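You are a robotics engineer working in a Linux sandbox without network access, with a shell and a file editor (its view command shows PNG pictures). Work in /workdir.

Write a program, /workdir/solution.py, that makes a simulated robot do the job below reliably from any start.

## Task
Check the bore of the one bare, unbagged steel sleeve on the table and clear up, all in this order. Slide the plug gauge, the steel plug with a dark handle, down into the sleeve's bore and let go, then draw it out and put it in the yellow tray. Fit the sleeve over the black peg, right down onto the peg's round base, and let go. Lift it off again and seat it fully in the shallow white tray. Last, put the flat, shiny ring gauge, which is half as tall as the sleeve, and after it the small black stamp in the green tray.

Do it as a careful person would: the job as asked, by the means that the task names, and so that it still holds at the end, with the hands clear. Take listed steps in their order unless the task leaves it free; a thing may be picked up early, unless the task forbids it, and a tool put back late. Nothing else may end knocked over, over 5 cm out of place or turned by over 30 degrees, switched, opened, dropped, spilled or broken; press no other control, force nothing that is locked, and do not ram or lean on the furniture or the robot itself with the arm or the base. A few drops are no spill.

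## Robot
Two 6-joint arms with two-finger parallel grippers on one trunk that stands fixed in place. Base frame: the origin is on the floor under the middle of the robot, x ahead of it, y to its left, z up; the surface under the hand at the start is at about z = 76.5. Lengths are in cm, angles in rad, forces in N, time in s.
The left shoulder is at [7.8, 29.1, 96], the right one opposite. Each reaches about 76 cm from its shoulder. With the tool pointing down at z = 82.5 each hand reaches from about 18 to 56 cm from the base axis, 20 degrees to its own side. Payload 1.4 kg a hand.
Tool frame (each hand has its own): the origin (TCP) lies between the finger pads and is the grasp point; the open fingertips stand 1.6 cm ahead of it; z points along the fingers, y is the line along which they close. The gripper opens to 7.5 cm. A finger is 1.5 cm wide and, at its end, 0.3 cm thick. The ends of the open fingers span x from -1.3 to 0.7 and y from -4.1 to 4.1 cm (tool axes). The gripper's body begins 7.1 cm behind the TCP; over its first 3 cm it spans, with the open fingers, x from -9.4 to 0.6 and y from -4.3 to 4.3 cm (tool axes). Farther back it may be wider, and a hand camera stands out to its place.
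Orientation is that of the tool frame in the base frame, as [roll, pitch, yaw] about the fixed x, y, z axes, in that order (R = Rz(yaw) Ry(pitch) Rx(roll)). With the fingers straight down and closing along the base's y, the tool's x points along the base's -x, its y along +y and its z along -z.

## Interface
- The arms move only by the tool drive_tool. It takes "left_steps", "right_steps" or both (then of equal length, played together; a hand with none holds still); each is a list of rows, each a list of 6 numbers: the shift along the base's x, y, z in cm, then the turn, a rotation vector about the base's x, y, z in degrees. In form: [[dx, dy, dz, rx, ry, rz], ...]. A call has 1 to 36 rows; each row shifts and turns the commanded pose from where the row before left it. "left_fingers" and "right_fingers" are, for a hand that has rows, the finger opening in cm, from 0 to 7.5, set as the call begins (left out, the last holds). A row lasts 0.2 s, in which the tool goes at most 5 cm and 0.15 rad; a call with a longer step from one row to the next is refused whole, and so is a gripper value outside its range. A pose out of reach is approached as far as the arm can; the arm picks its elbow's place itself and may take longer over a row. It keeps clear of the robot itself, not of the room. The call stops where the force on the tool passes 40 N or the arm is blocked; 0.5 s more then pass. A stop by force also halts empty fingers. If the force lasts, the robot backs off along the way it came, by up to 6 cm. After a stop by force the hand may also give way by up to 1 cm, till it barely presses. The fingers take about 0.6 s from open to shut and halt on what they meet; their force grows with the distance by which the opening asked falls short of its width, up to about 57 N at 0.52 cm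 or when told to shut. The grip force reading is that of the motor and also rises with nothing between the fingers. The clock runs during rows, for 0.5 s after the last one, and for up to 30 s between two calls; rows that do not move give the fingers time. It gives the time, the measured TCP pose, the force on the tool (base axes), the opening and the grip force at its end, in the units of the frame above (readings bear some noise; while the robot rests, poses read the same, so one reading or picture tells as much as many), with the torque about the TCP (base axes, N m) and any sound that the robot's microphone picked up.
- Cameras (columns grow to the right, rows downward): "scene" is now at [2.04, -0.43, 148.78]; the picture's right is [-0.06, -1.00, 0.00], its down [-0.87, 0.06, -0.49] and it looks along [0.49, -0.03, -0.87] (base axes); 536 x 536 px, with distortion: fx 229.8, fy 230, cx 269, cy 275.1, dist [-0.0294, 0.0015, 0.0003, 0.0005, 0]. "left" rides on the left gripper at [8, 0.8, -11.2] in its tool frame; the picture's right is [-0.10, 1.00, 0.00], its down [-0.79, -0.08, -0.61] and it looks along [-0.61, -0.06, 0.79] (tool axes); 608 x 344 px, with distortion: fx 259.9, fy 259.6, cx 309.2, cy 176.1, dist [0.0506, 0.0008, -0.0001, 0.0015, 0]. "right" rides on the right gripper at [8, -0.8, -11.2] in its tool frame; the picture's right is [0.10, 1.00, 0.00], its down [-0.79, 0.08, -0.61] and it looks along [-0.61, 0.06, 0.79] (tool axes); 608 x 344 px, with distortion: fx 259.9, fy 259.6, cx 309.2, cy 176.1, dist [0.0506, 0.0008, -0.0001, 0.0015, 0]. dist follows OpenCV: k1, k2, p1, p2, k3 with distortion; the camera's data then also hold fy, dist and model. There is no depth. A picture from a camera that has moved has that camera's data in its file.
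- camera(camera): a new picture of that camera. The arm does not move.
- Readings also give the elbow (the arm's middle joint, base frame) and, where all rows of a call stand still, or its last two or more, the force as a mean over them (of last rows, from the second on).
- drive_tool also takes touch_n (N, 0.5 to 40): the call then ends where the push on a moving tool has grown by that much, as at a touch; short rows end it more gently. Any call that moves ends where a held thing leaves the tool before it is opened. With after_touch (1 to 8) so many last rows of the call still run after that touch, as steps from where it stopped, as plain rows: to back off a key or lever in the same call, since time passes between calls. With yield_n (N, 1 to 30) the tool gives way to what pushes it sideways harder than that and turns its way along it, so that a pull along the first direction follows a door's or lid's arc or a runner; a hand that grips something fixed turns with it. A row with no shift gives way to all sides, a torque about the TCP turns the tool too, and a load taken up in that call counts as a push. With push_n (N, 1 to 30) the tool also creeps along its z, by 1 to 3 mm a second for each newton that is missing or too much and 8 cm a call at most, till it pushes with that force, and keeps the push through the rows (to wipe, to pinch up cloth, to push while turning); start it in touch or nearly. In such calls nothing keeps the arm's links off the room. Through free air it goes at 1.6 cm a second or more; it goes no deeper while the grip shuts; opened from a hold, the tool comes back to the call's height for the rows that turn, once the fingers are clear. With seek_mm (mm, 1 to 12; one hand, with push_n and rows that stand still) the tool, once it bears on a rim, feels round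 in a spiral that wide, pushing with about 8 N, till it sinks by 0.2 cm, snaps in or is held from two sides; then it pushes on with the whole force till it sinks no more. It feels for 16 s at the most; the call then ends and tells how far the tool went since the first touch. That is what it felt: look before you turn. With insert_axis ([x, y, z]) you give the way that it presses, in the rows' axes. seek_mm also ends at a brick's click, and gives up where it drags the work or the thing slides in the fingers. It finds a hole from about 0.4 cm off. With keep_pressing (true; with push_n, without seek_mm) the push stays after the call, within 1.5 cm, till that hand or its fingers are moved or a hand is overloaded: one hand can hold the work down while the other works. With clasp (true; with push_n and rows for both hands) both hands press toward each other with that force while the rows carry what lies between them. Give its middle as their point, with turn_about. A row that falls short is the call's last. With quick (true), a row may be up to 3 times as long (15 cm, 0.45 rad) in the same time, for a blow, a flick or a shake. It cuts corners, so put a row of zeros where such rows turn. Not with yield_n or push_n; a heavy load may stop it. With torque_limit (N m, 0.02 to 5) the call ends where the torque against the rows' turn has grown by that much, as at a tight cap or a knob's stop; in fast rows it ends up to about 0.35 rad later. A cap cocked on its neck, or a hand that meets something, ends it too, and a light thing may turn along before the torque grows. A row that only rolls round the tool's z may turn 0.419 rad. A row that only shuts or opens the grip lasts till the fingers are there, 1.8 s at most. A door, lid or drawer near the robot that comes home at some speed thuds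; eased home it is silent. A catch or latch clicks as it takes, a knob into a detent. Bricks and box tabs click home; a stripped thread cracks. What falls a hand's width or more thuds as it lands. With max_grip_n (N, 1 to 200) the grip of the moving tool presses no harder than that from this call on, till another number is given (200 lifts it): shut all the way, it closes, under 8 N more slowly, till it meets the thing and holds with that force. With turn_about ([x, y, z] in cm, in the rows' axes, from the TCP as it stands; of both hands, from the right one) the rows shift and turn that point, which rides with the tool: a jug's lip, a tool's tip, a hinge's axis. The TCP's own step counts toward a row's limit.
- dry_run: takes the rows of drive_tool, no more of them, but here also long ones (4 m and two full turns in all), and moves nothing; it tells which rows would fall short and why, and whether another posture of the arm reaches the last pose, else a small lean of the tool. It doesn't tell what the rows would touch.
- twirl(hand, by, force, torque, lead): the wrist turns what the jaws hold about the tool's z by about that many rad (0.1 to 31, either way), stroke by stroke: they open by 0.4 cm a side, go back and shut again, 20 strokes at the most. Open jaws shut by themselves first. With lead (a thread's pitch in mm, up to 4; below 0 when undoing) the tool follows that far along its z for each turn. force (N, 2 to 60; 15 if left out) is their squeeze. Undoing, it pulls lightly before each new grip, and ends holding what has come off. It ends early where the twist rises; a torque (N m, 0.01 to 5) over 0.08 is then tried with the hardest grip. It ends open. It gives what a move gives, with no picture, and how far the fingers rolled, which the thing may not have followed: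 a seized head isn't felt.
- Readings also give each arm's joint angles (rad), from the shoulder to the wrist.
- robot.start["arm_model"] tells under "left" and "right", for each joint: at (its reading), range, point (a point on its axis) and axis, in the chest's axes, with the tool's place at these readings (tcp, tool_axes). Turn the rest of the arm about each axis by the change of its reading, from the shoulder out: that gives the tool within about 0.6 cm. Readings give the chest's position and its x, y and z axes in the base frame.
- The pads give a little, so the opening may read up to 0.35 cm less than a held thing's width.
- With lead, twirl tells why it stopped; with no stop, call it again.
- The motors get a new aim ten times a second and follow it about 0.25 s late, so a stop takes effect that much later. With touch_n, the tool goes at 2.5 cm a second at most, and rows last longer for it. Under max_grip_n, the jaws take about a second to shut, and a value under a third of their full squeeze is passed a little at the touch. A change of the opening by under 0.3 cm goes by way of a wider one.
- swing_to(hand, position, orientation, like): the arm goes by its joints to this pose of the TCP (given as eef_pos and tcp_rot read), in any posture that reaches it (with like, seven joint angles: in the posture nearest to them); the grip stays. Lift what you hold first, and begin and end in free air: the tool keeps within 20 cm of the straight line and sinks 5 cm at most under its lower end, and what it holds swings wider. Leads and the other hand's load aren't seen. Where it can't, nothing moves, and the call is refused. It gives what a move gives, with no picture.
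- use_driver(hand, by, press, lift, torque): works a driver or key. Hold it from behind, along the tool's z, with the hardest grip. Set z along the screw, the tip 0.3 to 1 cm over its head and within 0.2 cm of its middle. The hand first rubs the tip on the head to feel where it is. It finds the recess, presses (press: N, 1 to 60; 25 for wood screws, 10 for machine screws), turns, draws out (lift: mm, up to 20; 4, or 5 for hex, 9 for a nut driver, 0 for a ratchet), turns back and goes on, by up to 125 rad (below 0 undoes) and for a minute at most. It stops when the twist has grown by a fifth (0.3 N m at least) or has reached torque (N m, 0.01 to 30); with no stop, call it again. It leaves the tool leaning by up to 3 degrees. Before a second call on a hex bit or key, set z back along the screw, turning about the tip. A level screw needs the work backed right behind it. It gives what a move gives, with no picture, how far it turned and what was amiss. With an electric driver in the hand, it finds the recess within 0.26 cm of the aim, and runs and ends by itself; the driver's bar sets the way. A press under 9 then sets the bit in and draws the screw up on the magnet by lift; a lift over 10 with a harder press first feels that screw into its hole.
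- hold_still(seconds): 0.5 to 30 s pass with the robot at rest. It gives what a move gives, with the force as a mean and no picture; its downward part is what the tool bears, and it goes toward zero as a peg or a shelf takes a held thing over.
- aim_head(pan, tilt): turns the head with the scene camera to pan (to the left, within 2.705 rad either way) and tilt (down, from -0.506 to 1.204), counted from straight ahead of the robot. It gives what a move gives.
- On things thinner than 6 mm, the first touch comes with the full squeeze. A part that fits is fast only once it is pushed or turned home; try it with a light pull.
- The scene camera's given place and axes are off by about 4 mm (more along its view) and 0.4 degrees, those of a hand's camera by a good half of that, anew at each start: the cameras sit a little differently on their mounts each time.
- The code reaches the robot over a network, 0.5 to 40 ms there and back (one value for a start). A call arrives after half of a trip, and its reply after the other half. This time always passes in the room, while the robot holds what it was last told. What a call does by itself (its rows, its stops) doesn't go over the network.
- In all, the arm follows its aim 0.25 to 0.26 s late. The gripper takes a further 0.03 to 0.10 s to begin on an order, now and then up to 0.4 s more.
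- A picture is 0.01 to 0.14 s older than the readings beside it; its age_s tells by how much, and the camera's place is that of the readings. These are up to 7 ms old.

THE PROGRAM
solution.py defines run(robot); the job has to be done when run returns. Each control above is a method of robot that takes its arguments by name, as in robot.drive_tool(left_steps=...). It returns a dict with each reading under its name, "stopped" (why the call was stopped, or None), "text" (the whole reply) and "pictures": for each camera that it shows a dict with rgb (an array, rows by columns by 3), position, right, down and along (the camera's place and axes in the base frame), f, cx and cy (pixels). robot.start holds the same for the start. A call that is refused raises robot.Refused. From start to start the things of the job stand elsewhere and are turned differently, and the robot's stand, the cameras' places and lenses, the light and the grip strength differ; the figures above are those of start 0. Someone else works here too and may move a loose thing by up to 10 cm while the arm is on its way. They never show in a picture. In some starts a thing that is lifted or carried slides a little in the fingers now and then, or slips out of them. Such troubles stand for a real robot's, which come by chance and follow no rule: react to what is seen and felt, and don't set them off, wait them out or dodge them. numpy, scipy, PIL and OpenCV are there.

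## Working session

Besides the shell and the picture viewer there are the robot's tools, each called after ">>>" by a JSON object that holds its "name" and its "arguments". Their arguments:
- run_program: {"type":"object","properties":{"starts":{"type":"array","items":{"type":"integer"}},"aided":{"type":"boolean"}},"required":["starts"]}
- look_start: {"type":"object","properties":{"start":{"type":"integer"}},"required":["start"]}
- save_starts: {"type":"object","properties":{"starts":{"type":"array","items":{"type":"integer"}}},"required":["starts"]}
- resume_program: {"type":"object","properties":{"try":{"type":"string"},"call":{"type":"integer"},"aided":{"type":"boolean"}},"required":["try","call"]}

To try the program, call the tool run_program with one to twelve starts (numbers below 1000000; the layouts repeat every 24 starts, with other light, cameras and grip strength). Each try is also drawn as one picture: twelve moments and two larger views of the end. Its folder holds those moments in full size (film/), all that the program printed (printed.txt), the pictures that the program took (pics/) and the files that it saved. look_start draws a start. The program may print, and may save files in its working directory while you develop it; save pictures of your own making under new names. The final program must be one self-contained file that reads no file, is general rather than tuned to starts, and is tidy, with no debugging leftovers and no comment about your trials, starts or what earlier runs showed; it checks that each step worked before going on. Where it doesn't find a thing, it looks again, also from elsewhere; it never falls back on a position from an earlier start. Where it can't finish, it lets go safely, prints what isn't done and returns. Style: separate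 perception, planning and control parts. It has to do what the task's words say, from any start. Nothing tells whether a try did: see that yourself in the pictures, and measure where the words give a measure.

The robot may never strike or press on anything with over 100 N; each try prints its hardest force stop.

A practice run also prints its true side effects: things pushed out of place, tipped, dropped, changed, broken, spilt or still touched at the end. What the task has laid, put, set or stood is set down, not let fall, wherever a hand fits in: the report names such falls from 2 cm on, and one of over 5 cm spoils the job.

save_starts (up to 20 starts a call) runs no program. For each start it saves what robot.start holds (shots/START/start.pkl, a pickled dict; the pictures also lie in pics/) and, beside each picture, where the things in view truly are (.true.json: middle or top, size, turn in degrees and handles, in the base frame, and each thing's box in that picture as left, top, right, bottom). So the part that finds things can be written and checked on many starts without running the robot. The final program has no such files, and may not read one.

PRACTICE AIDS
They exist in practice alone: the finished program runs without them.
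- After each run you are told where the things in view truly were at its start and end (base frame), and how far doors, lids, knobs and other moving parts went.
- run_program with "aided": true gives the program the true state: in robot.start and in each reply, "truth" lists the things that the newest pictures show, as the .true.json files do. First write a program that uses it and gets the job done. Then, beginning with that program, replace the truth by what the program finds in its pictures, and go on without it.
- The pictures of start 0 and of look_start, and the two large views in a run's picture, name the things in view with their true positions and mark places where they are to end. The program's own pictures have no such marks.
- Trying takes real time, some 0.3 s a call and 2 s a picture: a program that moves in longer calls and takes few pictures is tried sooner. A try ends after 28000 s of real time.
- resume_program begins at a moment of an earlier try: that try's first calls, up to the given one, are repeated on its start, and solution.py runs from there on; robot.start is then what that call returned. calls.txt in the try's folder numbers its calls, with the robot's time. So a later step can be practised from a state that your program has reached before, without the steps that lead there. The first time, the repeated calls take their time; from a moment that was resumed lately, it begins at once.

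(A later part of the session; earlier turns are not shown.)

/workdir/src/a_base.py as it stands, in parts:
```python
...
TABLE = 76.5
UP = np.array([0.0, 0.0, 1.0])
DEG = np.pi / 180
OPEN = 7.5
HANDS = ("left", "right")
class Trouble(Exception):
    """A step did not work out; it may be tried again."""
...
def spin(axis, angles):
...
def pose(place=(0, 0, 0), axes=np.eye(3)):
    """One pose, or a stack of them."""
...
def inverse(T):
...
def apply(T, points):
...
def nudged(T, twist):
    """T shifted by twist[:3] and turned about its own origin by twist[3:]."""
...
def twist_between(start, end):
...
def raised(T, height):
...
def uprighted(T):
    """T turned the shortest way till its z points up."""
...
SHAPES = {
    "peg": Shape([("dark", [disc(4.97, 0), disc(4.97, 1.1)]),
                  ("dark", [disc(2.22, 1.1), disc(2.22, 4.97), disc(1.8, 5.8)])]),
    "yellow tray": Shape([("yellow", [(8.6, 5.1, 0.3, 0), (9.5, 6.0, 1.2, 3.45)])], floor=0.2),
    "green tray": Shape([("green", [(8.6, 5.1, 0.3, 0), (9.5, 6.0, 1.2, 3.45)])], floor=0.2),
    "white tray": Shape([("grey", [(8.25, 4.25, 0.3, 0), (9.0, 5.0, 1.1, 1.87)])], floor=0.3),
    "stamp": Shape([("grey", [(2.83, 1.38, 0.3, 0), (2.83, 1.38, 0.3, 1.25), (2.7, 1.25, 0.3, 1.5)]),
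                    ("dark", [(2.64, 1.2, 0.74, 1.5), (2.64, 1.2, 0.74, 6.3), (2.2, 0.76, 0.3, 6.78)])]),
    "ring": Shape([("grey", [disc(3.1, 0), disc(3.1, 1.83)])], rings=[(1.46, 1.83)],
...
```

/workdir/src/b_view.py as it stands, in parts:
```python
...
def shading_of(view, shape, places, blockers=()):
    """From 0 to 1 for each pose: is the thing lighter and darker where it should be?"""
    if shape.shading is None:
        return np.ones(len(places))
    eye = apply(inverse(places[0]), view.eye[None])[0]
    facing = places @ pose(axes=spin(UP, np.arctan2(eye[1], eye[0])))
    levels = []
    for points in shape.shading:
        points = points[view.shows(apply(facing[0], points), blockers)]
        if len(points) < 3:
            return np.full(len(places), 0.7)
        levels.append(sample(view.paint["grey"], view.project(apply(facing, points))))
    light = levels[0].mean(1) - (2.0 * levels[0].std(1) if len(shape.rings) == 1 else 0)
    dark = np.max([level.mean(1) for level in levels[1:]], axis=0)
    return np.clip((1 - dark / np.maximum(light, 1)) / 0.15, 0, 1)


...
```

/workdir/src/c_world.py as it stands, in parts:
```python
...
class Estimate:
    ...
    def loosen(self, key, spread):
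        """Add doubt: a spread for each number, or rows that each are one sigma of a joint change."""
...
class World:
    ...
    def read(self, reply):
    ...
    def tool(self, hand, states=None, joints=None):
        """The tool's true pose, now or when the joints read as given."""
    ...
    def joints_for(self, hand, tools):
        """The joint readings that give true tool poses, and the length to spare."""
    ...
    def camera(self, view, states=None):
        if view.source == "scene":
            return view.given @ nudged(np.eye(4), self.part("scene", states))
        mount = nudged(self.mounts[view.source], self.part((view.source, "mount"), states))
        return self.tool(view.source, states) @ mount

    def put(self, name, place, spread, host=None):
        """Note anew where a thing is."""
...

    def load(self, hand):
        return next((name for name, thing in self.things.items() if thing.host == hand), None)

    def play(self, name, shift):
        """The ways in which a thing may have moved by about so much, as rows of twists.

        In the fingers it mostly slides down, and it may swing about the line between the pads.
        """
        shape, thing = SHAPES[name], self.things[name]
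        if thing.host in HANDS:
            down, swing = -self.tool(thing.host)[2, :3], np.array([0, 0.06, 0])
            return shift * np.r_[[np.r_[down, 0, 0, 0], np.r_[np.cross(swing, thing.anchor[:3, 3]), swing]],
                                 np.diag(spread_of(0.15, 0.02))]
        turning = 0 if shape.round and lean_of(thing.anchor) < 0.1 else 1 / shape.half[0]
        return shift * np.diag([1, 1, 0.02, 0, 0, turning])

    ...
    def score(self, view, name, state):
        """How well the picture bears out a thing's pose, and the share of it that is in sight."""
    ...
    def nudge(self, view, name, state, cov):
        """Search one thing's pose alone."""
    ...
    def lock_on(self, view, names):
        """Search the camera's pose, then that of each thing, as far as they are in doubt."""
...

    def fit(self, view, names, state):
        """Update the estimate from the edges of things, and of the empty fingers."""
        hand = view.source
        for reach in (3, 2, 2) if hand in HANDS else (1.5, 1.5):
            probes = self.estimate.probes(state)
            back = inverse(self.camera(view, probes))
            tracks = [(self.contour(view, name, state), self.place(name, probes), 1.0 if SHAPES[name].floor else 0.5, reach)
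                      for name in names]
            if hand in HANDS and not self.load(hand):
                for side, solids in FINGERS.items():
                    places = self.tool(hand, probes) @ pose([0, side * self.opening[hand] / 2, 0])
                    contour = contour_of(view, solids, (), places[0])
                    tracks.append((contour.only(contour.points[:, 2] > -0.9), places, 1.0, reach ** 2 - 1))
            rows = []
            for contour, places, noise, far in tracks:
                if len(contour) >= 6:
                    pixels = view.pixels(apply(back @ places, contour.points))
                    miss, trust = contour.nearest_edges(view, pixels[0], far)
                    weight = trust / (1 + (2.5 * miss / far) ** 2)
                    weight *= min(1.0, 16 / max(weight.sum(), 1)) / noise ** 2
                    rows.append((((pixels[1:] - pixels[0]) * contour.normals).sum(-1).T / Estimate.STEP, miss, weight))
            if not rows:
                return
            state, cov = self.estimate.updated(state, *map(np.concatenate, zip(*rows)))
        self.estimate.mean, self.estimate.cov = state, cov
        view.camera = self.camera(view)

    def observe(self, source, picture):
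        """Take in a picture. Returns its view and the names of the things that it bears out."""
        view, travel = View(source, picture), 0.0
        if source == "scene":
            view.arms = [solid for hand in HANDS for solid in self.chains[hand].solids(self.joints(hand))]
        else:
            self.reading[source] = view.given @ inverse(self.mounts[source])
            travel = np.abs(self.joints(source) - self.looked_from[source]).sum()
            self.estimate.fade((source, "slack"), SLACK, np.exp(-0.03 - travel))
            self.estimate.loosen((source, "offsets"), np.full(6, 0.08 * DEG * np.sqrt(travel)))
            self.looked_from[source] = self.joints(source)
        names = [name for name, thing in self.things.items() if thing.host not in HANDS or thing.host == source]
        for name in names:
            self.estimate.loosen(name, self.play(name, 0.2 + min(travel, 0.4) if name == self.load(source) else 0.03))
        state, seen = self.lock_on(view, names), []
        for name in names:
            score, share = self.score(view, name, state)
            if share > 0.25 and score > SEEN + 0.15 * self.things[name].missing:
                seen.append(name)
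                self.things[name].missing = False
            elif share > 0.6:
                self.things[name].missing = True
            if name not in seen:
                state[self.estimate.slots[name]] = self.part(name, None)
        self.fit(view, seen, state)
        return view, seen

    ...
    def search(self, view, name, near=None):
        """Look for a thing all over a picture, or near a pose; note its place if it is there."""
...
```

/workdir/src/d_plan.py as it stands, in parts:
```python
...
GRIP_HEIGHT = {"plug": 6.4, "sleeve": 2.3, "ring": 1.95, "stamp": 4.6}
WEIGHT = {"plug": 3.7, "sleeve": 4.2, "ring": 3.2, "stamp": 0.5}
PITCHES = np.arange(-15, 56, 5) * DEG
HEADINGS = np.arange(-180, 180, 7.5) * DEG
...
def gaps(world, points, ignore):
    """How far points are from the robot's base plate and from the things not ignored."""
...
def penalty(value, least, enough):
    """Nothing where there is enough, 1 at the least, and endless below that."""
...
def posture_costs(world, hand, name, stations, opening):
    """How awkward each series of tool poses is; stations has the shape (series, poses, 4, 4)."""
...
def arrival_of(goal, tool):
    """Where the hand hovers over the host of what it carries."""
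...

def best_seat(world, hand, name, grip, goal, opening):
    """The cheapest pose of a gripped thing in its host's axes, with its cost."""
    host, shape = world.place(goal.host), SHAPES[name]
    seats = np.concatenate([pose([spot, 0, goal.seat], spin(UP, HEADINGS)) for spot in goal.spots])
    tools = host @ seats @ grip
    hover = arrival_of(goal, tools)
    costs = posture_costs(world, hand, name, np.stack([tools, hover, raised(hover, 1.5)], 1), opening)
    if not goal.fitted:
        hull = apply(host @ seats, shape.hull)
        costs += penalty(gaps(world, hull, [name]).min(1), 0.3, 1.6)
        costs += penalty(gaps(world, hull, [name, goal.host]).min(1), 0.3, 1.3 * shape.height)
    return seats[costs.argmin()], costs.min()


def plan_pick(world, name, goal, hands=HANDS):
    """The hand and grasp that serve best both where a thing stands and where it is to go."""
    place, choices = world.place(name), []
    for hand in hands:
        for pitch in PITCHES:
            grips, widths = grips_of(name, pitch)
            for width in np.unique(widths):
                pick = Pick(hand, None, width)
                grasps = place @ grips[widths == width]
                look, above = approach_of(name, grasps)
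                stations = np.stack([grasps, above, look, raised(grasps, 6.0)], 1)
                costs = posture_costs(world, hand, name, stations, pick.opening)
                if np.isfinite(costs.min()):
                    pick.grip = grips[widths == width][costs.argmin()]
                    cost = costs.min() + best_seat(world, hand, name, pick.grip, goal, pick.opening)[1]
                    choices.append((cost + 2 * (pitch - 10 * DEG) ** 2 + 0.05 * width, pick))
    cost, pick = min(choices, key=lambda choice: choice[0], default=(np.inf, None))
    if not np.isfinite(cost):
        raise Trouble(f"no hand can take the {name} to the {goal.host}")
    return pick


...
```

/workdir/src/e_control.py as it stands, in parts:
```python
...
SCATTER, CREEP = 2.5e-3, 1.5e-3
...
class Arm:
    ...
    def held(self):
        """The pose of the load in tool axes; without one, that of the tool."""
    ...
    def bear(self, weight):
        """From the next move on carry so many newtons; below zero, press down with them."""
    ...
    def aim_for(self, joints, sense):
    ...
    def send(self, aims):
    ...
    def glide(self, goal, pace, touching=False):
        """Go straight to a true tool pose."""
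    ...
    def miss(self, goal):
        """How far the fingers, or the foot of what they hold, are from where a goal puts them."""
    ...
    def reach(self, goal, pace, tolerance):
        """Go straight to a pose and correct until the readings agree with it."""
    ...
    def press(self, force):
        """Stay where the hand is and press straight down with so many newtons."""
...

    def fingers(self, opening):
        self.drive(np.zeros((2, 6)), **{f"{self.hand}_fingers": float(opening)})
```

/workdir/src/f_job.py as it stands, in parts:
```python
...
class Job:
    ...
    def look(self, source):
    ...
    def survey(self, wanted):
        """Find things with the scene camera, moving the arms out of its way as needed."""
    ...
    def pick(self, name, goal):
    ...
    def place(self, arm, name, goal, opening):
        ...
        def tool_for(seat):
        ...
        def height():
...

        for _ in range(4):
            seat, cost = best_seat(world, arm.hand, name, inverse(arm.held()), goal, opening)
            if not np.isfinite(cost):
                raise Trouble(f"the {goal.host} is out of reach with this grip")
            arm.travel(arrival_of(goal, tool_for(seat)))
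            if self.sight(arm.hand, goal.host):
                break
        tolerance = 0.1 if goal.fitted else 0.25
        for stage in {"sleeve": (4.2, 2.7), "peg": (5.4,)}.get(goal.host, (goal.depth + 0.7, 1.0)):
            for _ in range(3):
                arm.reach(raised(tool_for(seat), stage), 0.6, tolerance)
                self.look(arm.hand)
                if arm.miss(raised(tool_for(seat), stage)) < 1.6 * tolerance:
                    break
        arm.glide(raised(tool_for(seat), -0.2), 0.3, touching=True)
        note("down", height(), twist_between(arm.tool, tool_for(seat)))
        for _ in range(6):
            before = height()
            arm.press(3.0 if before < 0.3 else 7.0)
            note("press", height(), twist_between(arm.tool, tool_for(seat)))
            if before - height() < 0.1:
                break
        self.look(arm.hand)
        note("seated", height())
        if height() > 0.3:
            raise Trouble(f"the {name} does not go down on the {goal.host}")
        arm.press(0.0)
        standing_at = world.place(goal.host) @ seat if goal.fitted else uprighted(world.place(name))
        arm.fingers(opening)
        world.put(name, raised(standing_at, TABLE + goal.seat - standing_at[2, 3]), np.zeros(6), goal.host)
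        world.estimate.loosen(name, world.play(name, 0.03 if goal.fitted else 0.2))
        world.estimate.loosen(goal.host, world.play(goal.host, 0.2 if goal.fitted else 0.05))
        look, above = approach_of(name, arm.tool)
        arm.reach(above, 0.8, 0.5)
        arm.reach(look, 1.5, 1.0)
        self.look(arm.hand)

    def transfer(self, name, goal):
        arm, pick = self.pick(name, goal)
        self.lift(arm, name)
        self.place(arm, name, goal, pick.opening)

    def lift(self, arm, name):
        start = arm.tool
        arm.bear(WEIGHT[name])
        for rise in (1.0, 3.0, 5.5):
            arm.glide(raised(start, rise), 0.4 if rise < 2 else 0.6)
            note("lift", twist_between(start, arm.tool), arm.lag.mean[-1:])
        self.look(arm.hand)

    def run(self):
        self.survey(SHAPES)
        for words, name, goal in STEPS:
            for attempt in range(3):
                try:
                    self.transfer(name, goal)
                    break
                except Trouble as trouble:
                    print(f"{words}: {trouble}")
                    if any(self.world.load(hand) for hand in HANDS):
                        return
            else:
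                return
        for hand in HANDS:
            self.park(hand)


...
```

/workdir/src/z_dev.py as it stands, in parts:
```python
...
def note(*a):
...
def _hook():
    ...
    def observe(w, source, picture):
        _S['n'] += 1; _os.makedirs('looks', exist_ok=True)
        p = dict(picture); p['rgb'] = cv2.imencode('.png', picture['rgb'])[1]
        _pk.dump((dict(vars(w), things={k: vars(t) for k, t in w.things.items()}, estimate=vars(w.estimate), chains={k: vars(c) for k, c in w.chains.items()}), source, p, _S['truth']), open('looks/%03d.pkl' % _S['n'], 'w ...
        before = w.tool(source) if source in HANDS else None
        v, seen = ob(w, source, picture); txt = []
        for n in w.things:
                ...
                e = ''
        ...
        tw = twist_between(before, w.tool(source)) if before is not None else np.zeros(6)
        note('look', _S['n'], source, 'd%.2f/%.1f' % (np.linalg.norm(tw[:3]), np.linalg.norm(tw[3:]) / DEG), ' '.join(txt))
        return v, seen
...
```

```bash
cd /workdir; OMP_NUM_THREADS=1 python dev/lk.py 008_start5 1.3 3 50 51 52 54 56 57 33 41 44; OMP_NUM_THREADS=1 python dev/mv.py 008_start5 right 112 127 | cut -c1-170
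```

```text
112  8 daim  -2.5 -44.9 -40.7  87.3  -4.4  -0.0 | dq  -0.6 -45.4 -41.2  92.6  -0.5  -1.5 | lead   0.7 -34.9 -26.0 -25.5  -5.7   1.5 [0.0, -1.1, -6.7]
114  2 daim   0.0 -20.2 -28.1  50.5   5.8  -1.1 | dq  -1.0 -25.7 -24.1  46.9  -0.1   0.1 | lead   1.7 -29.3 -30.0 -21.9   0.3   0.3 [-0.9, -1.1, -6.5]
115  9 daim   ***   ***   ***   *** -67.9   *** | dq   ***   ***   ***   *** -58.5   *** | lead  -1.4  -4.2 -42.3 -13.4  -9.1  -9.1 [-8.0, -2.3, -4.2]
116  4 daim   3.1  48.4   ***   ***  -1.3  -2.7 | dq   2.1  44.2  97.2   ***  -4.2  -6.1 | lead  -0.5  -0.0 -31.4 -25.6  -6.2  -5.7 [-3.0, -0.6, -3.1]
118  3 daim   0.4   ***   ***   ***  22.0  11.3 | dq   0.7   ***   ***   ***  10.6   0.1 | lead  -0.8  -3.7 -29.3  -8.2   5.2   5.5 [0.2, -0.2, -1.8]
120  4 daim  -5.2  15.4  35.3 -46.3 -20.7   3.3 | dq  -3.7  12.7  36.7 -44.9  -9.3   5.6 | lead  -2.3  -1.0 -30.7  -9.6  -6.1   3.1 [-3.3, -0.5, -3.2]
122  2 daim  -3.9  25.0 -60.5  37.0  -8.7 -14.8 | dq  -4.8  29.3 -54.5  33.8  -8.4  -7.8 | lead  -1.4  -5.3 -36.7  -6.3  -6.5  -3.9 [-5.5, -1.4, -3.9]
123  2 daim   2.7 -36.6  -3.1  -4.2   5.3   9.9 | dq   1.6   3.6 -26.6  15.6   1.1   6.7 | lead  -0.4 -45.5 -13.2 -26.1  -2.2  -0.7 [-2.8, -0.6, -4.9]
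125  8 daim   1.8  -5.0  55.5 -53.9   0.7 -10.5 | dq   1.0 -13.9  45.8 -53.0  -0.9  -5.2 | lead   0.4 -36.7  -3.4 -27.1  -0.6  -6.0 [6.0, 2.7, -3.3]
126  4 daim   0.2  84.9  17.1  70.3   5.7   3.8 | dq   2.2   8.8   5.3  24.7   5.6  -2.2 | lead  -1.7  39.5   8.4  18.5  -0.4  -0.0 [-9.7, -3.4, 3.8]
127  4 daim   2.2 -19.0 -10.3  -0.1   2.8  -1.9 | dq   0.7  -1.4  -1.6   3.0   0.6  -1.2 | lead  -0.1  21.9  -0.2  15.4   1.8  -0.7 [-0.3, -0.5, 2.3]
```

View /workdir/view/a.png

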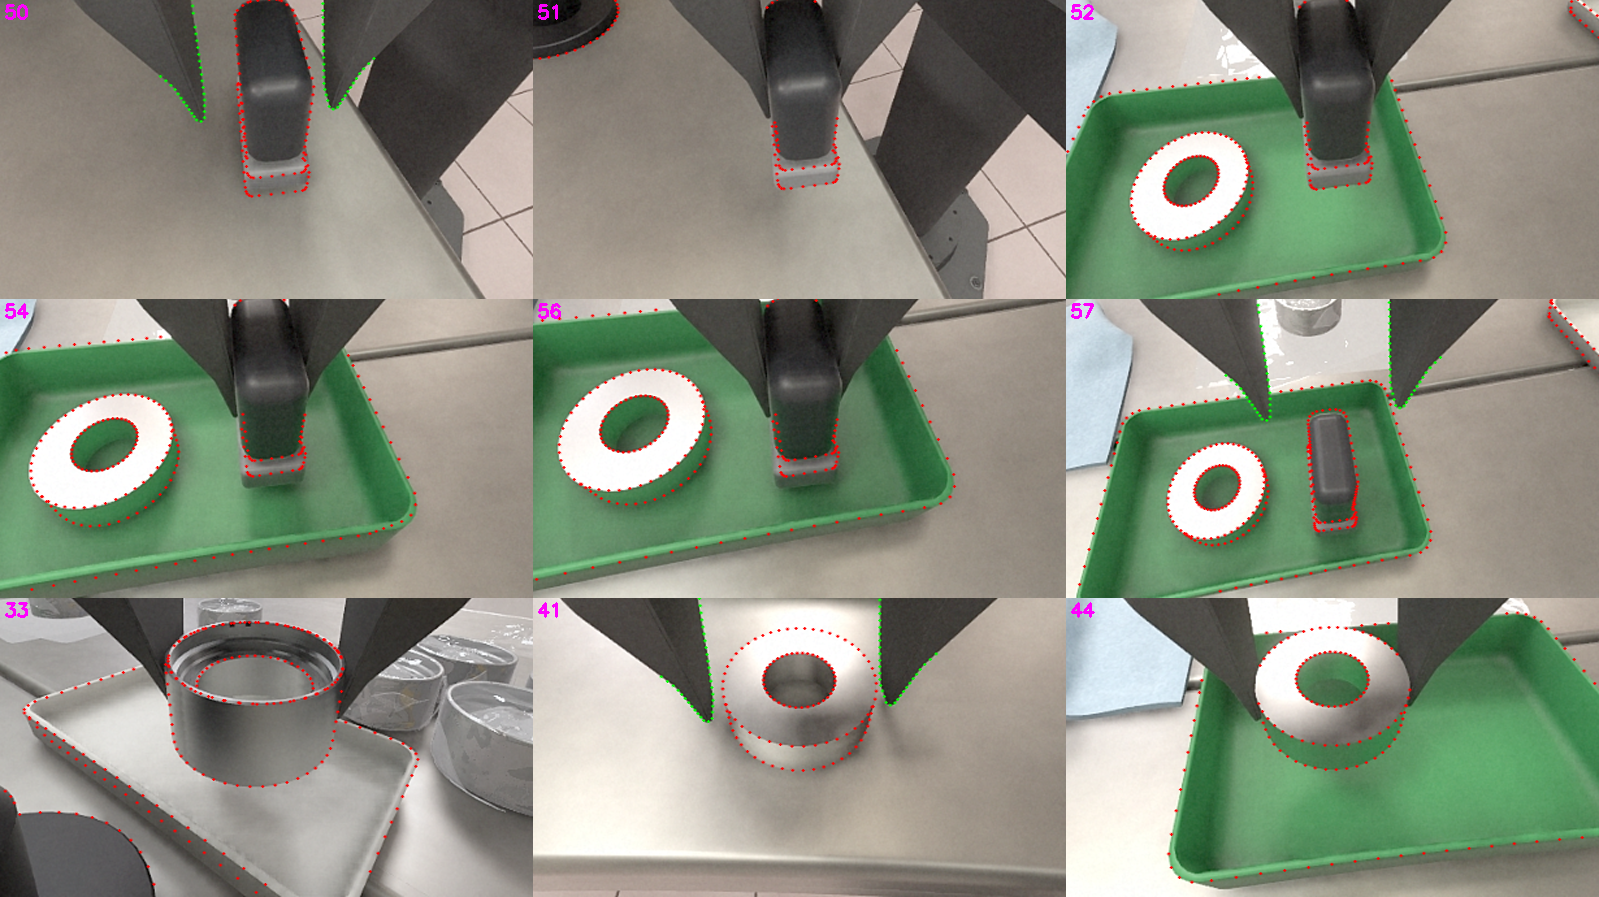

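```bash
cd /workdir; python - <<'E'
p='/workdir/src/a_base.py';s=open(p).read()
s=s.replace('3.45)])], floor=0.2)','3.45)])], floor=0.4)').replace('floor=0.3)','floor=0.35)').replace('(2.64, 1.2, 0.74, 1.5),','(2.64, 1.2, 0.74, 1.55),')
open(p,'w').write(s)
p='/workdir/src/d_plan.py';s=open(p).read()
s=s.replace('"plug": 3.7, "sleeve": 4.2, "ring": 3.2','"plug": 4.2, "sleeve": 4.2, "ring": 3.1')
a=s.index('def best_seat');b=s.index('def plan_pick')
s=s[:a]+'''def seat_costs(world, hand, name, grip, goal, seats, opening):
    """How awkward it is to set a gripped thing down at each of some poses in its host's axes."""
    places, shape = world.place(goal.host) @ seats, SHAPES[name]
    hover = arrival_of(goal, places @ grip)
    costs = posture_costs(world, hand, name, np.stack([places @ grip, hover, raised(hover, 1.5)], 1), opening)
    if not goal.fitted:
        hull = apply(places, shape.hull)
        costs += penalty(gaps(world, hull, [name]).min(1), 0.3, 1.6)
        costs += penalty(gaps(world, hull, [name, goal.host]).min(1), 0.3, 1.3 * shape.height)
    return costs


def best_seat(world, hand, name, grip, goal, opening):
    """The cheapest pose of a gripped thing in its host's axes, with its cost."""
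    seats = np.concatenate([pose([spot, 0, goal.seat], spin(UP, HEADINGS)) for spot in goal.spots])
    costs = seat_costs(world, hand, name, grip, goal, seats, opening)
    return seats[costs.argmin()], costs.min()


'''+s[b:]
open(p,'w').write(s)
p='/workdir/src/b_view.py';s=open(p).read()
s=s.replace('''    """From 0 to 1 for each pose: is the thing lighter and darker where it should be?"""
    if shape.shading is None:''','''    """From 0 to 1 for each pose: seen from afar, is the thing lighter and darker where it should be?"""
    if shape.shading is None or view.source != "scene":''')
open(p,'w').write(s)
p='/workdir/src/c_world.py';s=open(p).read()
s=s.replace('np.array([0, 0.06, 0])','np.array([0, 0.12, 0])')
s=s.replace('''            self.estimate.loosen(name, self.play(name, 0.2 + min(travel, 0.4) if name == self.load(source) else 0.03))
        state, seen = self.lock_on(view, names), []
''','''            self.estimate.loosen(name, self.play(name, 0.03))
        state, seen = self.lock_on(view, names), []
        if self.load(source) in names:
            state = self.follow_slip(view, self.load(source), state)
''')
s=s.replace('''    def fit(self, view''','''    def follow_slip(self, view, name, state):
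        """Take a held thing to have slid in the fingers only if the picture clearly says so."""
        play = self.play(name, 0.9)
        slid = self.nudge(view, name, state, play.T @ play)
        self.slip = self.score(view, name, slid)[0], self.score(view, name, state)[0]
        if self.score(view, name, slid)[0] < 1.15 * self.score(view, name, state)[0] + 0.05:
            return state
        self.estimate.loosen(name, play)
        return slid

    def fit(self, view''')
s=s.replace('''            return view.given @ nudged''','''            return view.given @ nudged''')
s=s.replace('''    def load(self, hand):
        return next((name for name, thing in self.things.items() if thing.host == hand), None)
''','''    def load(self, hand):
        return next((name for name, thing in self.things.items() if thing.host == hand), None)

    def lose(self, name):
        """Note that a thing is no longer where it was, and suppose it on the table below."""
        place = uprighted(self.place(name))
        self.put(name, raised(place, TABLE - place[2, 3]), np.zeros(6))
        self.estimate.loosen(name, self.play(name, 1.0))
        self.things[name].missing = True
''')
open(p,'w').write(s)
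p='/workdir/src/e_control.py';s=open(p).read()
s=s.replace('''    def fingers(self''','''    def wiggle(self, middle, sway, rise=0.0):
        """Rock and twist the load about its own axis round a tool pose, rising meanwhile."""
        phase = np.linspace(0, 1, 25)[1:]
        size = sway * np.minimum(1, 4 * np.minimum(phase, 1 - phase))[:, None]
        swings = size * np.c_[np.cos(4 * np.pi * phase), np.sin(4 * np.pi * phase), 3 * np.sin(6 * np.pi * phase)]
        pivot = self.held() @ pose(UP)
        tools = nudged(middle @ pivot, np.c_[np.outer(rise * phase, UP), swings]) @ inverse(pivot)
        joints = self.world.joints_for(self.hand, tools)[0]
        senses = np.clip(np.diff(np.r_[self.world.joints(self.hand)[None], joints], axis=0) / (2 * CREEP), -1, 1)
        self.send(np.array([self.aim_for(*row) for row in zip(joints, senses)]))

    def fingers(self''')
open(p,'w').write(s)
p='/workdir/src/z_dev.py';s=open(p).read()
s=s.replace("""np.linalg.norm(tw[3:]) / DEG), ' '.join(txt))""","""np.linalg.norm(tw[3:]) / DEG), ' '.join(txt), ('SLIP' if w.slip[0] >= 1.15 * w.slip[1] + .05 else 'slip') + ' %.2f/%.2f' % w.slip if getattr(w, 'slip', None) else ''); w.slip = None""")
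open(p,'w').write(s)

p='/workdir/src/f_job.py';s=open(p).read()
a=s.index('        tolerance = 0.1 if goal.fitted');b=s.index('        arm.press(0.0)')
s=s[:a]+'''        tolerance = 0.1 if goal.fitted else 0.25
        for stage in {"sleeve": (4.2, 2.7), "peg": (5.4,)}.get(goal.host, (goal.depth + 0.7, 1.0)):
            for _ in range(3):
                arm.reach(raised(tool_for(seat), stage), 0.6, tolerance)
                self.look(arm.hand)
                if arm.miss(raised(tool_for(seat), stage)) < 1.6 * tolerance:
                    break
        arm.glide(raised(tool_for(seat), -0.2), 0.3, touching=True)
        note("down", height(), twist_between(arm.tool, tool_for(seat)))
        for sway in (1.0, 1.0, 1.5, 1.5, 2.2, 2.2, 3.0):
            if height() < 0.3:
                break
            if goal.fitted:
                arm.bear(-2.0 * sway)
                arm.wiggle(raised(tool_for(seat), height()), sway * DEG, -min(height(), 0.6))
            else:
                arm.bear(0.0)
                arm.glide(raised(tool_for(seat), -0.3), 0.3, touching=True)
            note("wiggle", height(), twist_between(arm.tool, tool_for(seat)))
            self.look(arm.hand)
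        arm.press(3.0)
        note("press", height(), twist_between(arm.tool, tool_for(seat)))
        self.look(arm.hand)
        note("seated", height())
        if height() > 0.35:
            raise Trouble(f"the {name} does not go down on the {goal.host}")
'''+s[b:]
a=s.index('    def transfer(');b=s.index('    def lift(')
s=s[:a]+'''    def transfer(self, name, goal):
        if self.world.things[name].host not in HANDS:
            if self.world.things[name].missing:
                self.survey([name])
            self.lift(self.pick(name, goal)[0], name)
        arm = self.arms[self.world.things[name].host]
        self.place(arm, name, goal, min(arm.opening + 3.0, OPEN))

    def recover(self):
        for arm in self.arms.values():
            name = arm.load
            if name and arm.opening < 0.8:
                self.world.lose(name)
            if not arm.load:
                arm.bear(0.0)
                arm.fingers(OPEN)
            else:
                arm.bear(WEIGHT[name])
            if arm.tool[2, 3] < TABLE + 14:
                arm.glide(raised(arm.tool, 5.0), 0.5)
            if name:
                view, seen = self.look(arm.hand)
                if name not in seen and not arm.load:
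                    self.world.search(view, name, near=self.world.place(name))

'''+s[b:]
s=s.replace('''                    if any(self.world.load(hand) for hand in HANDS):
                        return
''','''                    self.recover()
''')
open(p,'w').write(s)
E
dev/build.sh s; python -c "import solution"
```

```text
(no output)
```

>>> {"name": "run_program", "arguments": {"starts": [0,1,2,3,4,6], "aided": true}}

```text
start 0: the program ran to its end; ended at 271 s after 180 calls; force stops 0; side effects: none; picture: runs/009_start0/film.png
truly, at the start (base frame, cm): plug gauge middle [36.2, -22.4, 82.0], turned 127.0 degrees; sleeve's bore top [28.7, -12.0, 76.5], turned 18.0 degrees; yellow sample tray top [50.2, -27.7, 76.7], turned 79.0 degrees; bare steel sleeve middle [28.7, -12.0, 78.2], turned 18.0 degrees; base of the gauge peg top [46.0, -8.0, 77.6], turned 90.0 degrees; white to-measure tray top [57.0, -6.5, 76.8], turned 90.0 degrees; 30 mm ring gauge middle [35.5, 33.3, 77.4], turned 36.0 degrees; green bore-ok tray top [49.0, 22.0, 76.7], turned 90.0 degrees; pre-inked inspection stamp middle [37.9, 13.8, 79.9], turned 27.0 degrees; green bore-ok tray middle [49.0, 22.0, 78.2], turned 90.0 degrees; lid middle [45.0, -72.0, 101.3], turned 90.0 degrees; green water bottle middle [45.0, -72.0, 89.1], turned 90.0 degrees; black bore gauge peg middle [46.0, -8.0, 79.4], turned 90.0 degrees; yellow sample tray middle [50.2, -27.7, 78.2], turned 79.0 degrees; white to-measure tray middle [57.0, -6.5, 77.5], turned 90.0 degrees; bagged steel sleeve middle [64.0, -42.5, 78.3], turned 53.0 degrees
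truly, at the end (base frame, cm): plug gauge middle [49.7, -30.6, 82.4], turned 108.0 degrees; sleeve's bore top [57.1, -7.8, 76.9], turned -5.0 degrees; yellow sample tray top [50.2, -27.7, 76.7], turned 79.0 degrees; bare steel sleeve middle [57.1, -7.8, 78.6], turned -5.0 degrees; base of the gauge peg top [46.0, -8.0, 77.6], turned 89.0 degrees; white to-measure tray top [57.0, -6.5, 76.8], turned 90.0 degrees; 30 mm ring gauge middle [49.4, 25.2, 77.8], turned 20.0 degrees; green bore-ok tray top [49.0, 22.0, 76.7], turned 90.0 degrees; pre-inked inspection stamp middle [48.8, 17.5, 80.3], turned 0.0 degrees; lid middle [45.0, -72.0, 101.3], turned 90.0 degrees; green water bottle middle [45.0, -72.0, 89.1], turned 90.0 degrees

start 1: the program ran to its end; ended at 298 s after 191 calls; force stops 0; side effects: none; picture: runs/009_start1/film.png
truly, at the start (base frame, cm): plug gauge middle [36.7, -19.1, 82.0], turned -178.0 degrees; sleeve's bore top [29.6, 1.0, 76.5], turned 20.0 degrees; yellow sample tray top [48.0, -25.0, 76.7], turned 90.0 degrees; bare steel sleeve middle [29.6, 1.0, 78.2], turned 20.0 degrees; base of the gauge peg top [46.0, -8.0, 77.6], turned 90.0 degrees; white to-measure tray top [57.0, -6.5, 76.8], turned 90.0 degrees; 30 mm ring gauge middle [37.0, 39.0, 77.4], turned 86.0 degrees; pre-inked inspection stamp middle [48.6, 8.1, 79.9], turned 154.0 degrees; yellow sample tray middle [48.0, -25.0, 78.2], turned 90.0 degrees; black bore gauge peg middle [46.0, -8.0, 79.4], turned 90.0 degrees; bagged steel sleeve middle [65.3, -34.5, 78.3], turned 34.0 degrees; bagged steel sleeve middle [66.3, -26.5, 78.3], turned 112.0 degrees; bagged steel sleeve middle [64.0, -42.5, 78.3], turned 53.0 degrees; bagged steel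 sleeve middle [66.3, -18.9, 78.3], turned -172.0 degrees; white to-measure tray middle [57.0, -6.5, 77.5], turned 90.0 degrees; bagged steel sleeve middle [72.5, -30.5, 78.3], turned -129.0 degrees
truly, at the end (base frame, cm): plug gauge middle [48.0, -29.4, 82.4], turned 169.0 degrees; sleeve's bore top [57.5, -9.0, 76.9], turned -2.0 degrees; yellow sample tray top [48.0, -25.0, 76.7], turned 90.0 degrees; bare steel sleeve middle [57.5, -9.0, 78.6], turned -2.0 degrees; base of the gauge peg top [46.0, -8.0, 77.6], turned 90.0 degrees; white to-measure tray top [57.0, -6.5, 76.8], turned 90.0 degrees; 30 mm ring gauge middle [48.6, 27.5, 77.8], turned 60.0 degrees; green bore-ok tray top [48.4, 22.6, 76.7], turned -89.0 degrees; pre-inked inspection stamp middle [48.6, 8.1, 79.9], turned 154.0 degrees; green bore-ok tray middle [48.4, 22.6, 78.2], turned -89.0 degrees; black bore gauge peg middle [46.0, -8.0, 79.4], turned 90.0 degrees; white to-measure tray middle [57.0, -6.5, 77.5], turned 90.0 degrees; bagged steel sleeve middle [66.5, 26.0, 78.5], turned 130.0 degrees; milky bag middle [66.9, 26.8, 76.6]; milky bag middle [66.6, 27.8, 76.7]; bagged steel sleeve middle [74.0, 6.6, 78.3], turned 47.0 degrees
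put the stamp in the green tray: the stamp has been moved
put the stamp in the green tray: the stamp has been moved
put the stamp in the green tray: the stamp has been moved

start 2: the program ran to its end; ended at 288 s after 201 calls; force stops 0; side effects: none; picture: runs/009_start2/film.png
truly, at the start (base frame, cm): plug gauge middle [40.7, -27.9, 82.0], turned 168.0 degrees; sleeve's bore top [39.4, -11.0, 76.5], turned -171.0 degrees; yellow sample tray top [53.7, -33.7, 76.7], turned 106.0 degrees; bare steel sleeve middle [39.4, -11.0, 78.2], turned -171.0 degrees; base of the gauge peg top [51.0, -8.0, 77.6], turned 90.0 degrees; white to-measure tray top [62.0, -6.5, 76.8], turned 90.0 degrees; 30 mm ring gauge middle [37.5, 29.3, 77.4], turned 88.0 degrees; green bore-ok tray top [51.1, 15.1, 76.7], turned -5.0 degrees; pre-inked inspection stamp middle [39.2, -0.7, 79.9], turned -166.0 degrees; lid middle [50.0, -72.0, 101.3], turned 90.0 degrees; green bore-ok tray middle [51.1, 15.1, 78.2], turned -5.0 degrees; green water bottle middle [50.0, -72.0, 89.1], turned 90.0 degrees; yellow sample tray middle [53.7, -33.7, 78.2], turned 106.0 degrees
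truly, at the end (base frame, cm): plug gauge middle [53.7, -33.7, 82.4], turned 162.0 degrees; sleeve's bore top [62.2, -9.5, 76.9], turned -163.0 degrees; yellow sample tray top [53.7, -33.7, 76.7], turned 106.0 degrees; bare steel sleeve middle [62.2, -9.5, 78.6], turned -163.0 degrees; base of the gauge peg top [50.9, -8.1, 77.6], turned 89.0 degrees; white to-measure tray top [62.0, -6.5, 76.8], turned 90.0 degrees; 30 mm ring gauge middle [48.0, 15.2, 77.8], turned 17.0 degrees; green bore-ok tray top [51.1, 15.1, 76.7], turned -5.0 degrees; pre-inked inspection stamp middle [55.4, 14.7, 80.3], turned -102.0 degrees; green water bottle middle [50.0, -72.0, 89.1], turned 90.0 degrees

start 3: the program ran to its end; ended at 312 s after 192 calls; force stops 0; side effects: none; picture: runs/009_start3/film.png
truly, at the start (base frame, cm): plug gauge middle [34.4, -16.4, 82.0], turned 69.0 degrees; sleeve's bore top [33.4, -2.2, 76.5], turned -176.0 degrees; yellow sample tray top [37.4, -32.6, 76.7], turned -61.0 degrees; bare steel sleeve middle [33.4, -2.2, 78.2], turned -176.0 degrees; base of the gauge peg top [46.0, -13.0, 77.6], turned 90.0 degrees; white to-measure tray top [57.0, -11.5, 76.8], turned 90.0 degrees; 30 mm ring gauge middle [34.6, 29.6, 77.4], turned -112.0 degrees; green bore-ok tray top [48.6, 22.0, 76.7], turned 82.0 degrees; pre-inked inspection stamp middle [35.2, 17.7, 79.9], turned 123.0 degrees; black bore gauge peg middle [46.0, -13.0, 79.4], turned 90.0 degrees; yellow sample tray middle [37.4, -32.6, 78.2], turned -61.0 degrees; green bore-ok tray middle [48.6, 22.0, 78.2], turned 82.0 degrees; white to-measure tray middle [57.0, -11.5, 77.5], turned 90.0 degrees
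truly, at the end (base frame, cm): plug gauge middle [38.2, -33.9, 82.4], turned 36.0 degrees; sleeve's bore top [57.5, -12.9, 76.9], turned 145.0 degrees; yellow sample tray top [37.4, -32.6, 76.7], turned -61.0 degrees; bare steel sleeve middle [57.5, -12.9, 78.6], turned 145.0 degrees; base of the gauge peg top [46.0, -13.0, 77.6], turned 90.0 degrees; white to-measure tray top [57.0, -11.5, 76.8], turned 90.0 degrees; 30 mm ring gauge middle [49.6, 25.1, 77.8], turned -122.0 degrees; green bore-ok tray top [48.6, 22.0, 76.7], turned 82.0 degrees; pre-inked inspection stamp middle [47.7, 17.6, 80.3], turned 171.0 degrees; lid middle [45.0, -77.0, 101.3], turned 90.0 degrees; yellow sample tray middle [37.4, -32.6, 78.2], turned -61.0 degrees; green water bottle middle [45.0, -77.0, 89.1], turned 90.0 degrees

start 4: the program ran to its end; ended at 242 s after 160 calls; force stops 0; side effects: none; picture: runs/009_start4/film.png
truly, at the start (base frame, cm): plug gauge middle [40.0, -6.2, 82.0], turned 43.0 degrees; sleeve's bore top [36.0, 3.1, 76.5], turned 40.0 degrees; yellow sample tray top [49.5, -30.6, 76.7], turned 135.0 degrees; bare steel sleeve middle [36.0, 3.1, 78.2], turned 40.0 degrees; base of the gauge peg top [51.0, -3.0, 77.6], turned 90.0 degrees; white to-measure tray top [62.0, -1.5, 76.8], turned 90.0 degrees; 30 mm ring gauge middle [38.4, 29.3, 77.4], turned -91.0 degrees; green bore-ok tray top [54.0, 27.0, 76.7], turned 90.0 degrees; pre-inked inspection stamp middle [43.3, 16.9, 79.9], turned -143.0 degrees; yellow sample tray middle [49.5, -30.6, 78.2], turned 135.0 degrees; black bore gauge peg middle [51.0, -3.0, 79.4], turned 90.0 degrees; bagged steel sleeve middle [69.0, -37.5, 78.3], turned 53.0 degrees; bagged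 steel sleeve middle [70.3, -29.5, 78.3], turned 34.0 degrees; bagged steel sleeve middle [71.3, -21.5, 78.3], turned 112.0 degrees; bagged steel sleeve middle [71.3, -13.9, 78.3], turned -172.0 degrees; green bore-ok tray middle [54.0, 27.0, 78.2], turned 90.0 degrees
truly, at the end (base frame, cm): plug gauge middle [49.4, -30.6, 82.4], turned 10.0 degrees; sleeve's bore top [53.2, -4.3, 77.7], turned 17.0 degrees; yellow sample tray top [49.5, -30.6, 76.7], turned 135.0 degrees; bare steel sleeve middle [53.2, -4.3, 79.4], turned 17.0 degrees; base of the gauge peg top [53.2, -4.3, 77.6], turned 91.0 degrees; white to-measure tray top [62.9, -1.6, 76.8], turned 93.0 degrees; 30 mm ring gauge middle [38.4, 29.3, 77.4], turned -91.0 degrees; green bore-ok tray top [54.0, 27.0, 76.7], turned 90.0 degrees; pre-inked inspection stamp middle [43.3, 16.9, 79.9], turned -143.0 degrees; black bore gauge peg middle [53.2, -4.3, 79.4], turned 91.0 degrees; white to-measure tray middle [62.9, -1.6, 77.5], turned 93.0 degrees; bagged steel sleeve middle [71.3, -13.9, 78.3], turned -172.0 degrees; bagged steel sleeve middle [74.0, -6.5, 78.3], turned -70.0 degrees; bagged steel sleeve middle [71.3, -21.5, 78.3], turned 112.0 degrees; yellow sample tray middle [49.5, -30.6, 78.2], turned 135.0 degrees; green bore-ok tray middle [54.0, 27.0, 78.2], turned 90.0 degrees
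fit the sleeve over the peg: cannot find the peg
seat the sleeve in the white tray: stopped in row 8 (left hand): the held thing left the tool; the commanded pose is now the measured one
seat the sleeve in the white tray: no hand can take the sleeve to the white tray
seat the sleeve in the white tray: no hand can take the sleeve to the white tray

start 6: the program ran to its end; ended at 263 s after 174 calls; force stops 0; side effects: none; picture: runs/009_start6/film.png
truly, at the start (base frame, cm): plug gauge middle [47.6, -21.8, 82.0], turned 1.0 degrees; sleeve's bore top [33.1, -10.0, 76.5], turned 21.0 degrees; yellow sample tray top [47.9, -37.1, 76.7], turned -37.0 degrees; bare steel sleeve middle [33.1, -10.0, 78.2], turned 21.0 degrees; base of the gauge peg top [51.0, -8.0, 77.6], turned 90.0 degrees; white to-measure tray top [62.0, -6.5, 76.8], turned 90.0 degrees; 30 mm ring gauge middle [33.8, 21.6, 77.4], turned 115.0 degrees; green bore-ok tray top [52.6, 17.6, 76.7], turned 88.0 degrees; pre-inked inspection stamp middle [35.8, 0.3, 79.9], turned 12.0 degrees; lid middle [50.0, -72.0, 101.3], turned 90.0 degrees; yellow sample tray middle [47.9, -37.1, 78.2], turned -37.0 degrees; green bore-ok tray middle [52.6, 17.6, 78.2], turned 88.0 degrees; green water bottle middle [50.0, -72.0, 89.1], turned 90.0 degrees
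truly, at the end (base frame, cm): plug gauge middle [48.0, -37.2, 82.4], turned -32.0 degrees; sleeve's bore top [62.0, -7.8, 76.9], turned 17.0 degrees; yellow sample tray top [47.9, -37.1, 76.7], turned -37.0 degrees; bare steel sleeve middle [62.0, -7.8, 78.6], turned 17.0 degrees; base of the gauge peg top [51.0, -8.0, 77.6], turned 90.0 degrees; white to-measure tray top [62.0, -6.5, 76.8], turned 90.0 degrees; 30 mm ring gauge middle [53.0, 20.7, 77.8], turned 120.0 degrees; green bore-ok tray top [52.6, 17.6, 76.7], turned 88.0 degrees; pre-inked inspection stamp middle [52.1, 13.2, 80.3], turned -4.0 degrees; lid middle [50.0, -72.0, 101.3], turned 90.0 degrees; green water bottle middle [50.0, -72.0, 89.1], turned 90.0 degrees; yellow sample tray middle [47.9, -37.1, 78.2], turned -37.0 degrees
```

```bash
cd /workdir; for d in runs/009*; do echo == $d; grep -E "PRINT|SLIP|  !|wiggle|seated|down|Trace|Error|end |search .* True (True|False)" $d/dev.txt | sed -E 's/ (peg|yel|gre|whi)\?? [0-9.\/]+(\[[^]]*\])?//g' | cut -c1-170; done
```

```text
== runs/009_start0
[23] down 0.90 [-0.06  0.04 -0.9  -0.    0.01 -0.  ]
[24] wiggle 0.10 [-0.03  0.1  -0.1   0.    0.01 -0.  ]
[27] seated 0.12
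[51] down -0.06 [-0.04  0.02  0.06 -0.    0.    0.  ]
[53] seated -0.05
[75] down 2.44 [ 0.08  0.   -2.44 -0.   -0.    0.  ]
[76] wiggle 0.68 [ 0.25 -0.03 -0.68 -0.01 -0.02 -0.  ]
[78] wiggle -0.06 [ 0.21  0.02  0.06 -0.   -0.01 -0.01]
[81] seated 0.17
[114] down -0.03 [-0.03 -0.03  0.03 -0.    0.   -0.  ]
[116] seated 0.06
[142] down -0.13 [ 0.01 -0.06  0.13 -0.    0.    0.  ]
[144] seated -0.08
[172] down -0.04 [ 0.    0.04  0.04  0.    0.   -0.  ]
[174] seated -0.04
[180] end 361.83 46.70
== runs/009_start1
[26] down 0.08 [ 0.    0.08 -0.08  0.    0.   -0.  ]
[28] seated 0.05
[54] down 0.00 [-0.   -0.01 -0.   -0.    0.   -0.  ]
[56] seated -0.03
[79] down 2.20 [ 0.1  -0.04 -2.2  -0.    0.   -0.  ]
[80] wiggle 0.19 [ 0.19 -0.07 -0.19 -0.   -0.01  0.  ]
[83] seated 0.11
[115] down 0.26 [-0.16  0.11 -0.26 -0.    0.01  0.  ]
[117] seated 0.27
[149] search green tray True False [(0.22, [46.5, 14.3, 76.5]), (0.21, [50.1, 17.7, 76.6])]
[160] down 0.32 [-0.    0.01 -0.31 -0.    0.01  0.  ]
[161] wiggle 0.29 [-0.02  0.07 -0.29  0.    0.    0.  ]
[164] seated 0.27
[174] search stamp True False [(0.41, [49.8, 5.0, 76.5]), (0.32, [51.1, 4.2, 76.5])]
[176] PRINT put the stamp in the green tray: the stamp has been moved
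[181] search stamp True False [(0.42, [49.6, 5.2, 76.5]), (0.31, [48.4, 6.0, 76.5])]
[183] PRINT put the stamp in the green tray: the stamp has been moved
[188] search stamp True True [(0.44, [49.6, 5.2, 76.5]), (0.3, [48.4, 6.1, 76.5])]
[188] PRINT put the stamp in the green tray: the stamp has been moved
[191] end 396.30 52.26
== runs/009_start2
[28] down 0.65 [-0.01 -0.11 -0.64 -0.01  0.   -0.  ]
[29] wiggle 0.06 [-0.02  0.   -0.06 -0.   -0.    0.  ]
[32] seated 0.10
[56] down 0.01 [-0.03  0.04 -0.01 -0.   -0.   -0.  ]
[58] seated 0.02
[91] down 2.87 [-0.02 -0.05 -2.87 -0.01  0.01 -0.  ]
[92] wiggle 0.80 [ 0.14 -0.   -0.8  -0.01 -0.02 -0.  ]
[94] wiggle -0.01 [ 0.06 -0.09  0.01 -0.01 -0.01 -0.01]
[97] seated 0.18
[132] down 0.12 [-0.16 -0.07 -0.12 -0.    0.01  0.  ]
[134] seated 0.07
[163] down 0.00 [-0.05  0.    0.    0.    0.    0.  ]
[165] seated 0.01
[191] down 0.51 [ 0.    0.02 -0.51  0.    0.   -0.  ]
[192] wiggle 0.50 [-0.02  0.01 -0.5   0.    0.    0.  ]
[193] look 59 left d0.07/0.3 sta 0.37/0.8[0.4 0.1 -0.4 t1/2] rin 0.55/0.3[-0.5 0.1 -0.0] sle 0.54/1.0[-0.2 0.1 0.0] SLIP 0.37/0.16
[195] seated -0.40
[201] end 404.35 44.93
== runs/009_start3
[26] down 1.98 [-0.09 -0.24 -1.97 -0.01  0.01 -0.  ]
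[27] wiggle 2.01 [-0.07 -0.18 -2.01 -0.01  0.    0.  ]
[29] wiggle 2.16 [ 0.03 -0.2  -2.16 -0.01  0.01  0.  ]
[31] wiggle 2.20 [-0.15 -0.2  -2.19 -0.01  0.01  0.  ]
[33] wiggle 2.25 [-0.11 -0.2  -2.24 -0.01  0.01  0.  ]
[35] wiggle 2.22 [ 0.02 -0.19 -2.22 -0.01  0.   -0.  ]
[37] wiggle 2.23 [-0.01 -0.14 -2.23 -0.01  0.    0.  ]
[39] wiggle 0.22 [ 0.09  0.1  -0.23  0.02 -0.01 -0.01]
[42] seated 0.06
[66] down 0.03 [ 0.02  0.07 -0.03 -0.    0.    0.  ]
[68] seated 0.04
[91] down 2.78 [ 0.03 -0.05 -2.78 -0.01  0.01 -0.  ]
[92] wiggle 0.90 [ 0.25 -0.04 -0.9  -0.   -0.01 -0.  ]
[94] wiggle 0.02 [ 0.09 -0.08 -0.02 -0.01 -0.   -0.  ]
[97] seated -0.05
[128] down 0.11 [-0.05 -0.07 -0.11 -0.    0.   -0.  ]
[130] seated 0.08
[156] down -0.06 [-0.05 -0.02  0.06  0.    0.    0.  ]
[158] seated -0.07
[184] down -0.10 [-0.04 -0.02  0.1  -0.   -0.    0.  ]
[186] seated -0.15
[192] end 416.33 47.86
== runs/009_start4
[30] down 2.16 [-0.11 -0.05 -2.16 -0.01  0.01  0.  ]
[31] wiggle 1.52 [-0.2  -0.11 -1.52 -0.01  0.01  0.  ]
[33] wiggle 0.01 [-0.04 -0.04 -0.01  0.    0.    0.  ]
[36] seated -0.02
[60] down 0.03 [ 0.02  0.   -0.03  0.   -0.   -0.  ]
[62] seated 0.03
[94] look 27 right d0.78/1.1 peg? -0.03/0.4[-1.7 1.6 0.1] sta? 0.16/0.9[0.1 -1.5 -0.3] sle 0.65/0.9[0.5 0.5 -0.4 t8/7] SLIP 0.63/0.21
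[94] search peg True False [(0.24, [53.1, -3.9, 76.5]), (0.11, [50.7, -6.7, 76.5])]
[99] PRINT fit the sleeve over the peg: cannot find the peg
[107] search peg True False []
[112] search peg True False []
[115] search peg True False []
[118] search peg True False []
[127] down 1.65 [ 0.15  0.15 -1.65 -0.    0.    0.  ]
[128] wiggle -0.35 [ 0.18  0.21  0.35  0.02 -0.01 -0.  ]
[131] seated 0.10
[150]   ! drive_tool stopped in row 8 (left hand): the held thing left the tool; the commanded pose is now the measured one ['stopped in row 8 (left hand): the held thing
[150] PRINT seat the sleeve in the white tray: stopped in row 8 (left hand): the held thing left the tool; the commanded pose is now the measured one
[154] PRINT seat the sleeve in the white tray: no hand can take the sleeve to the white tray
[157] PRINT seat the sleeve in the white tray: no hand can take the sleeve to the white tray
[160] end 338.63 39.33
== runs/009_start6
[26] down 0.12 [ 0.01 -0.05 -0.12  0.   -0.   -0.  ]
[28] seated 0.10
[52] down 0.06 [ 0.05  0.03 -0.05  0.    0.01 -0.  ]
[54] seated -0.00
[83] down 1.71 [-0.01 -0.13 -1.71 -0.01  0.   -0.  ]
[84] wiggle 0.02 [ 0.03 -0.05 -0.02  0.   -0.01  0.  ]
[87] seated 0.11
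[113] down 0.11 [ 0.02 -0.11 -0.11 -0.    0.   -0.  ]
[115] seated 0.10
[140] down 0.01 [ 0.07  0.   -0.01 -0.   -0.   -0.  ]
[142] seated -0.03
[166] down -0.13 [ 0.    0.02  0.13 -0.   -0.    0.  ]
[168] seated -0.12
[174] end 364.18 44.70
```

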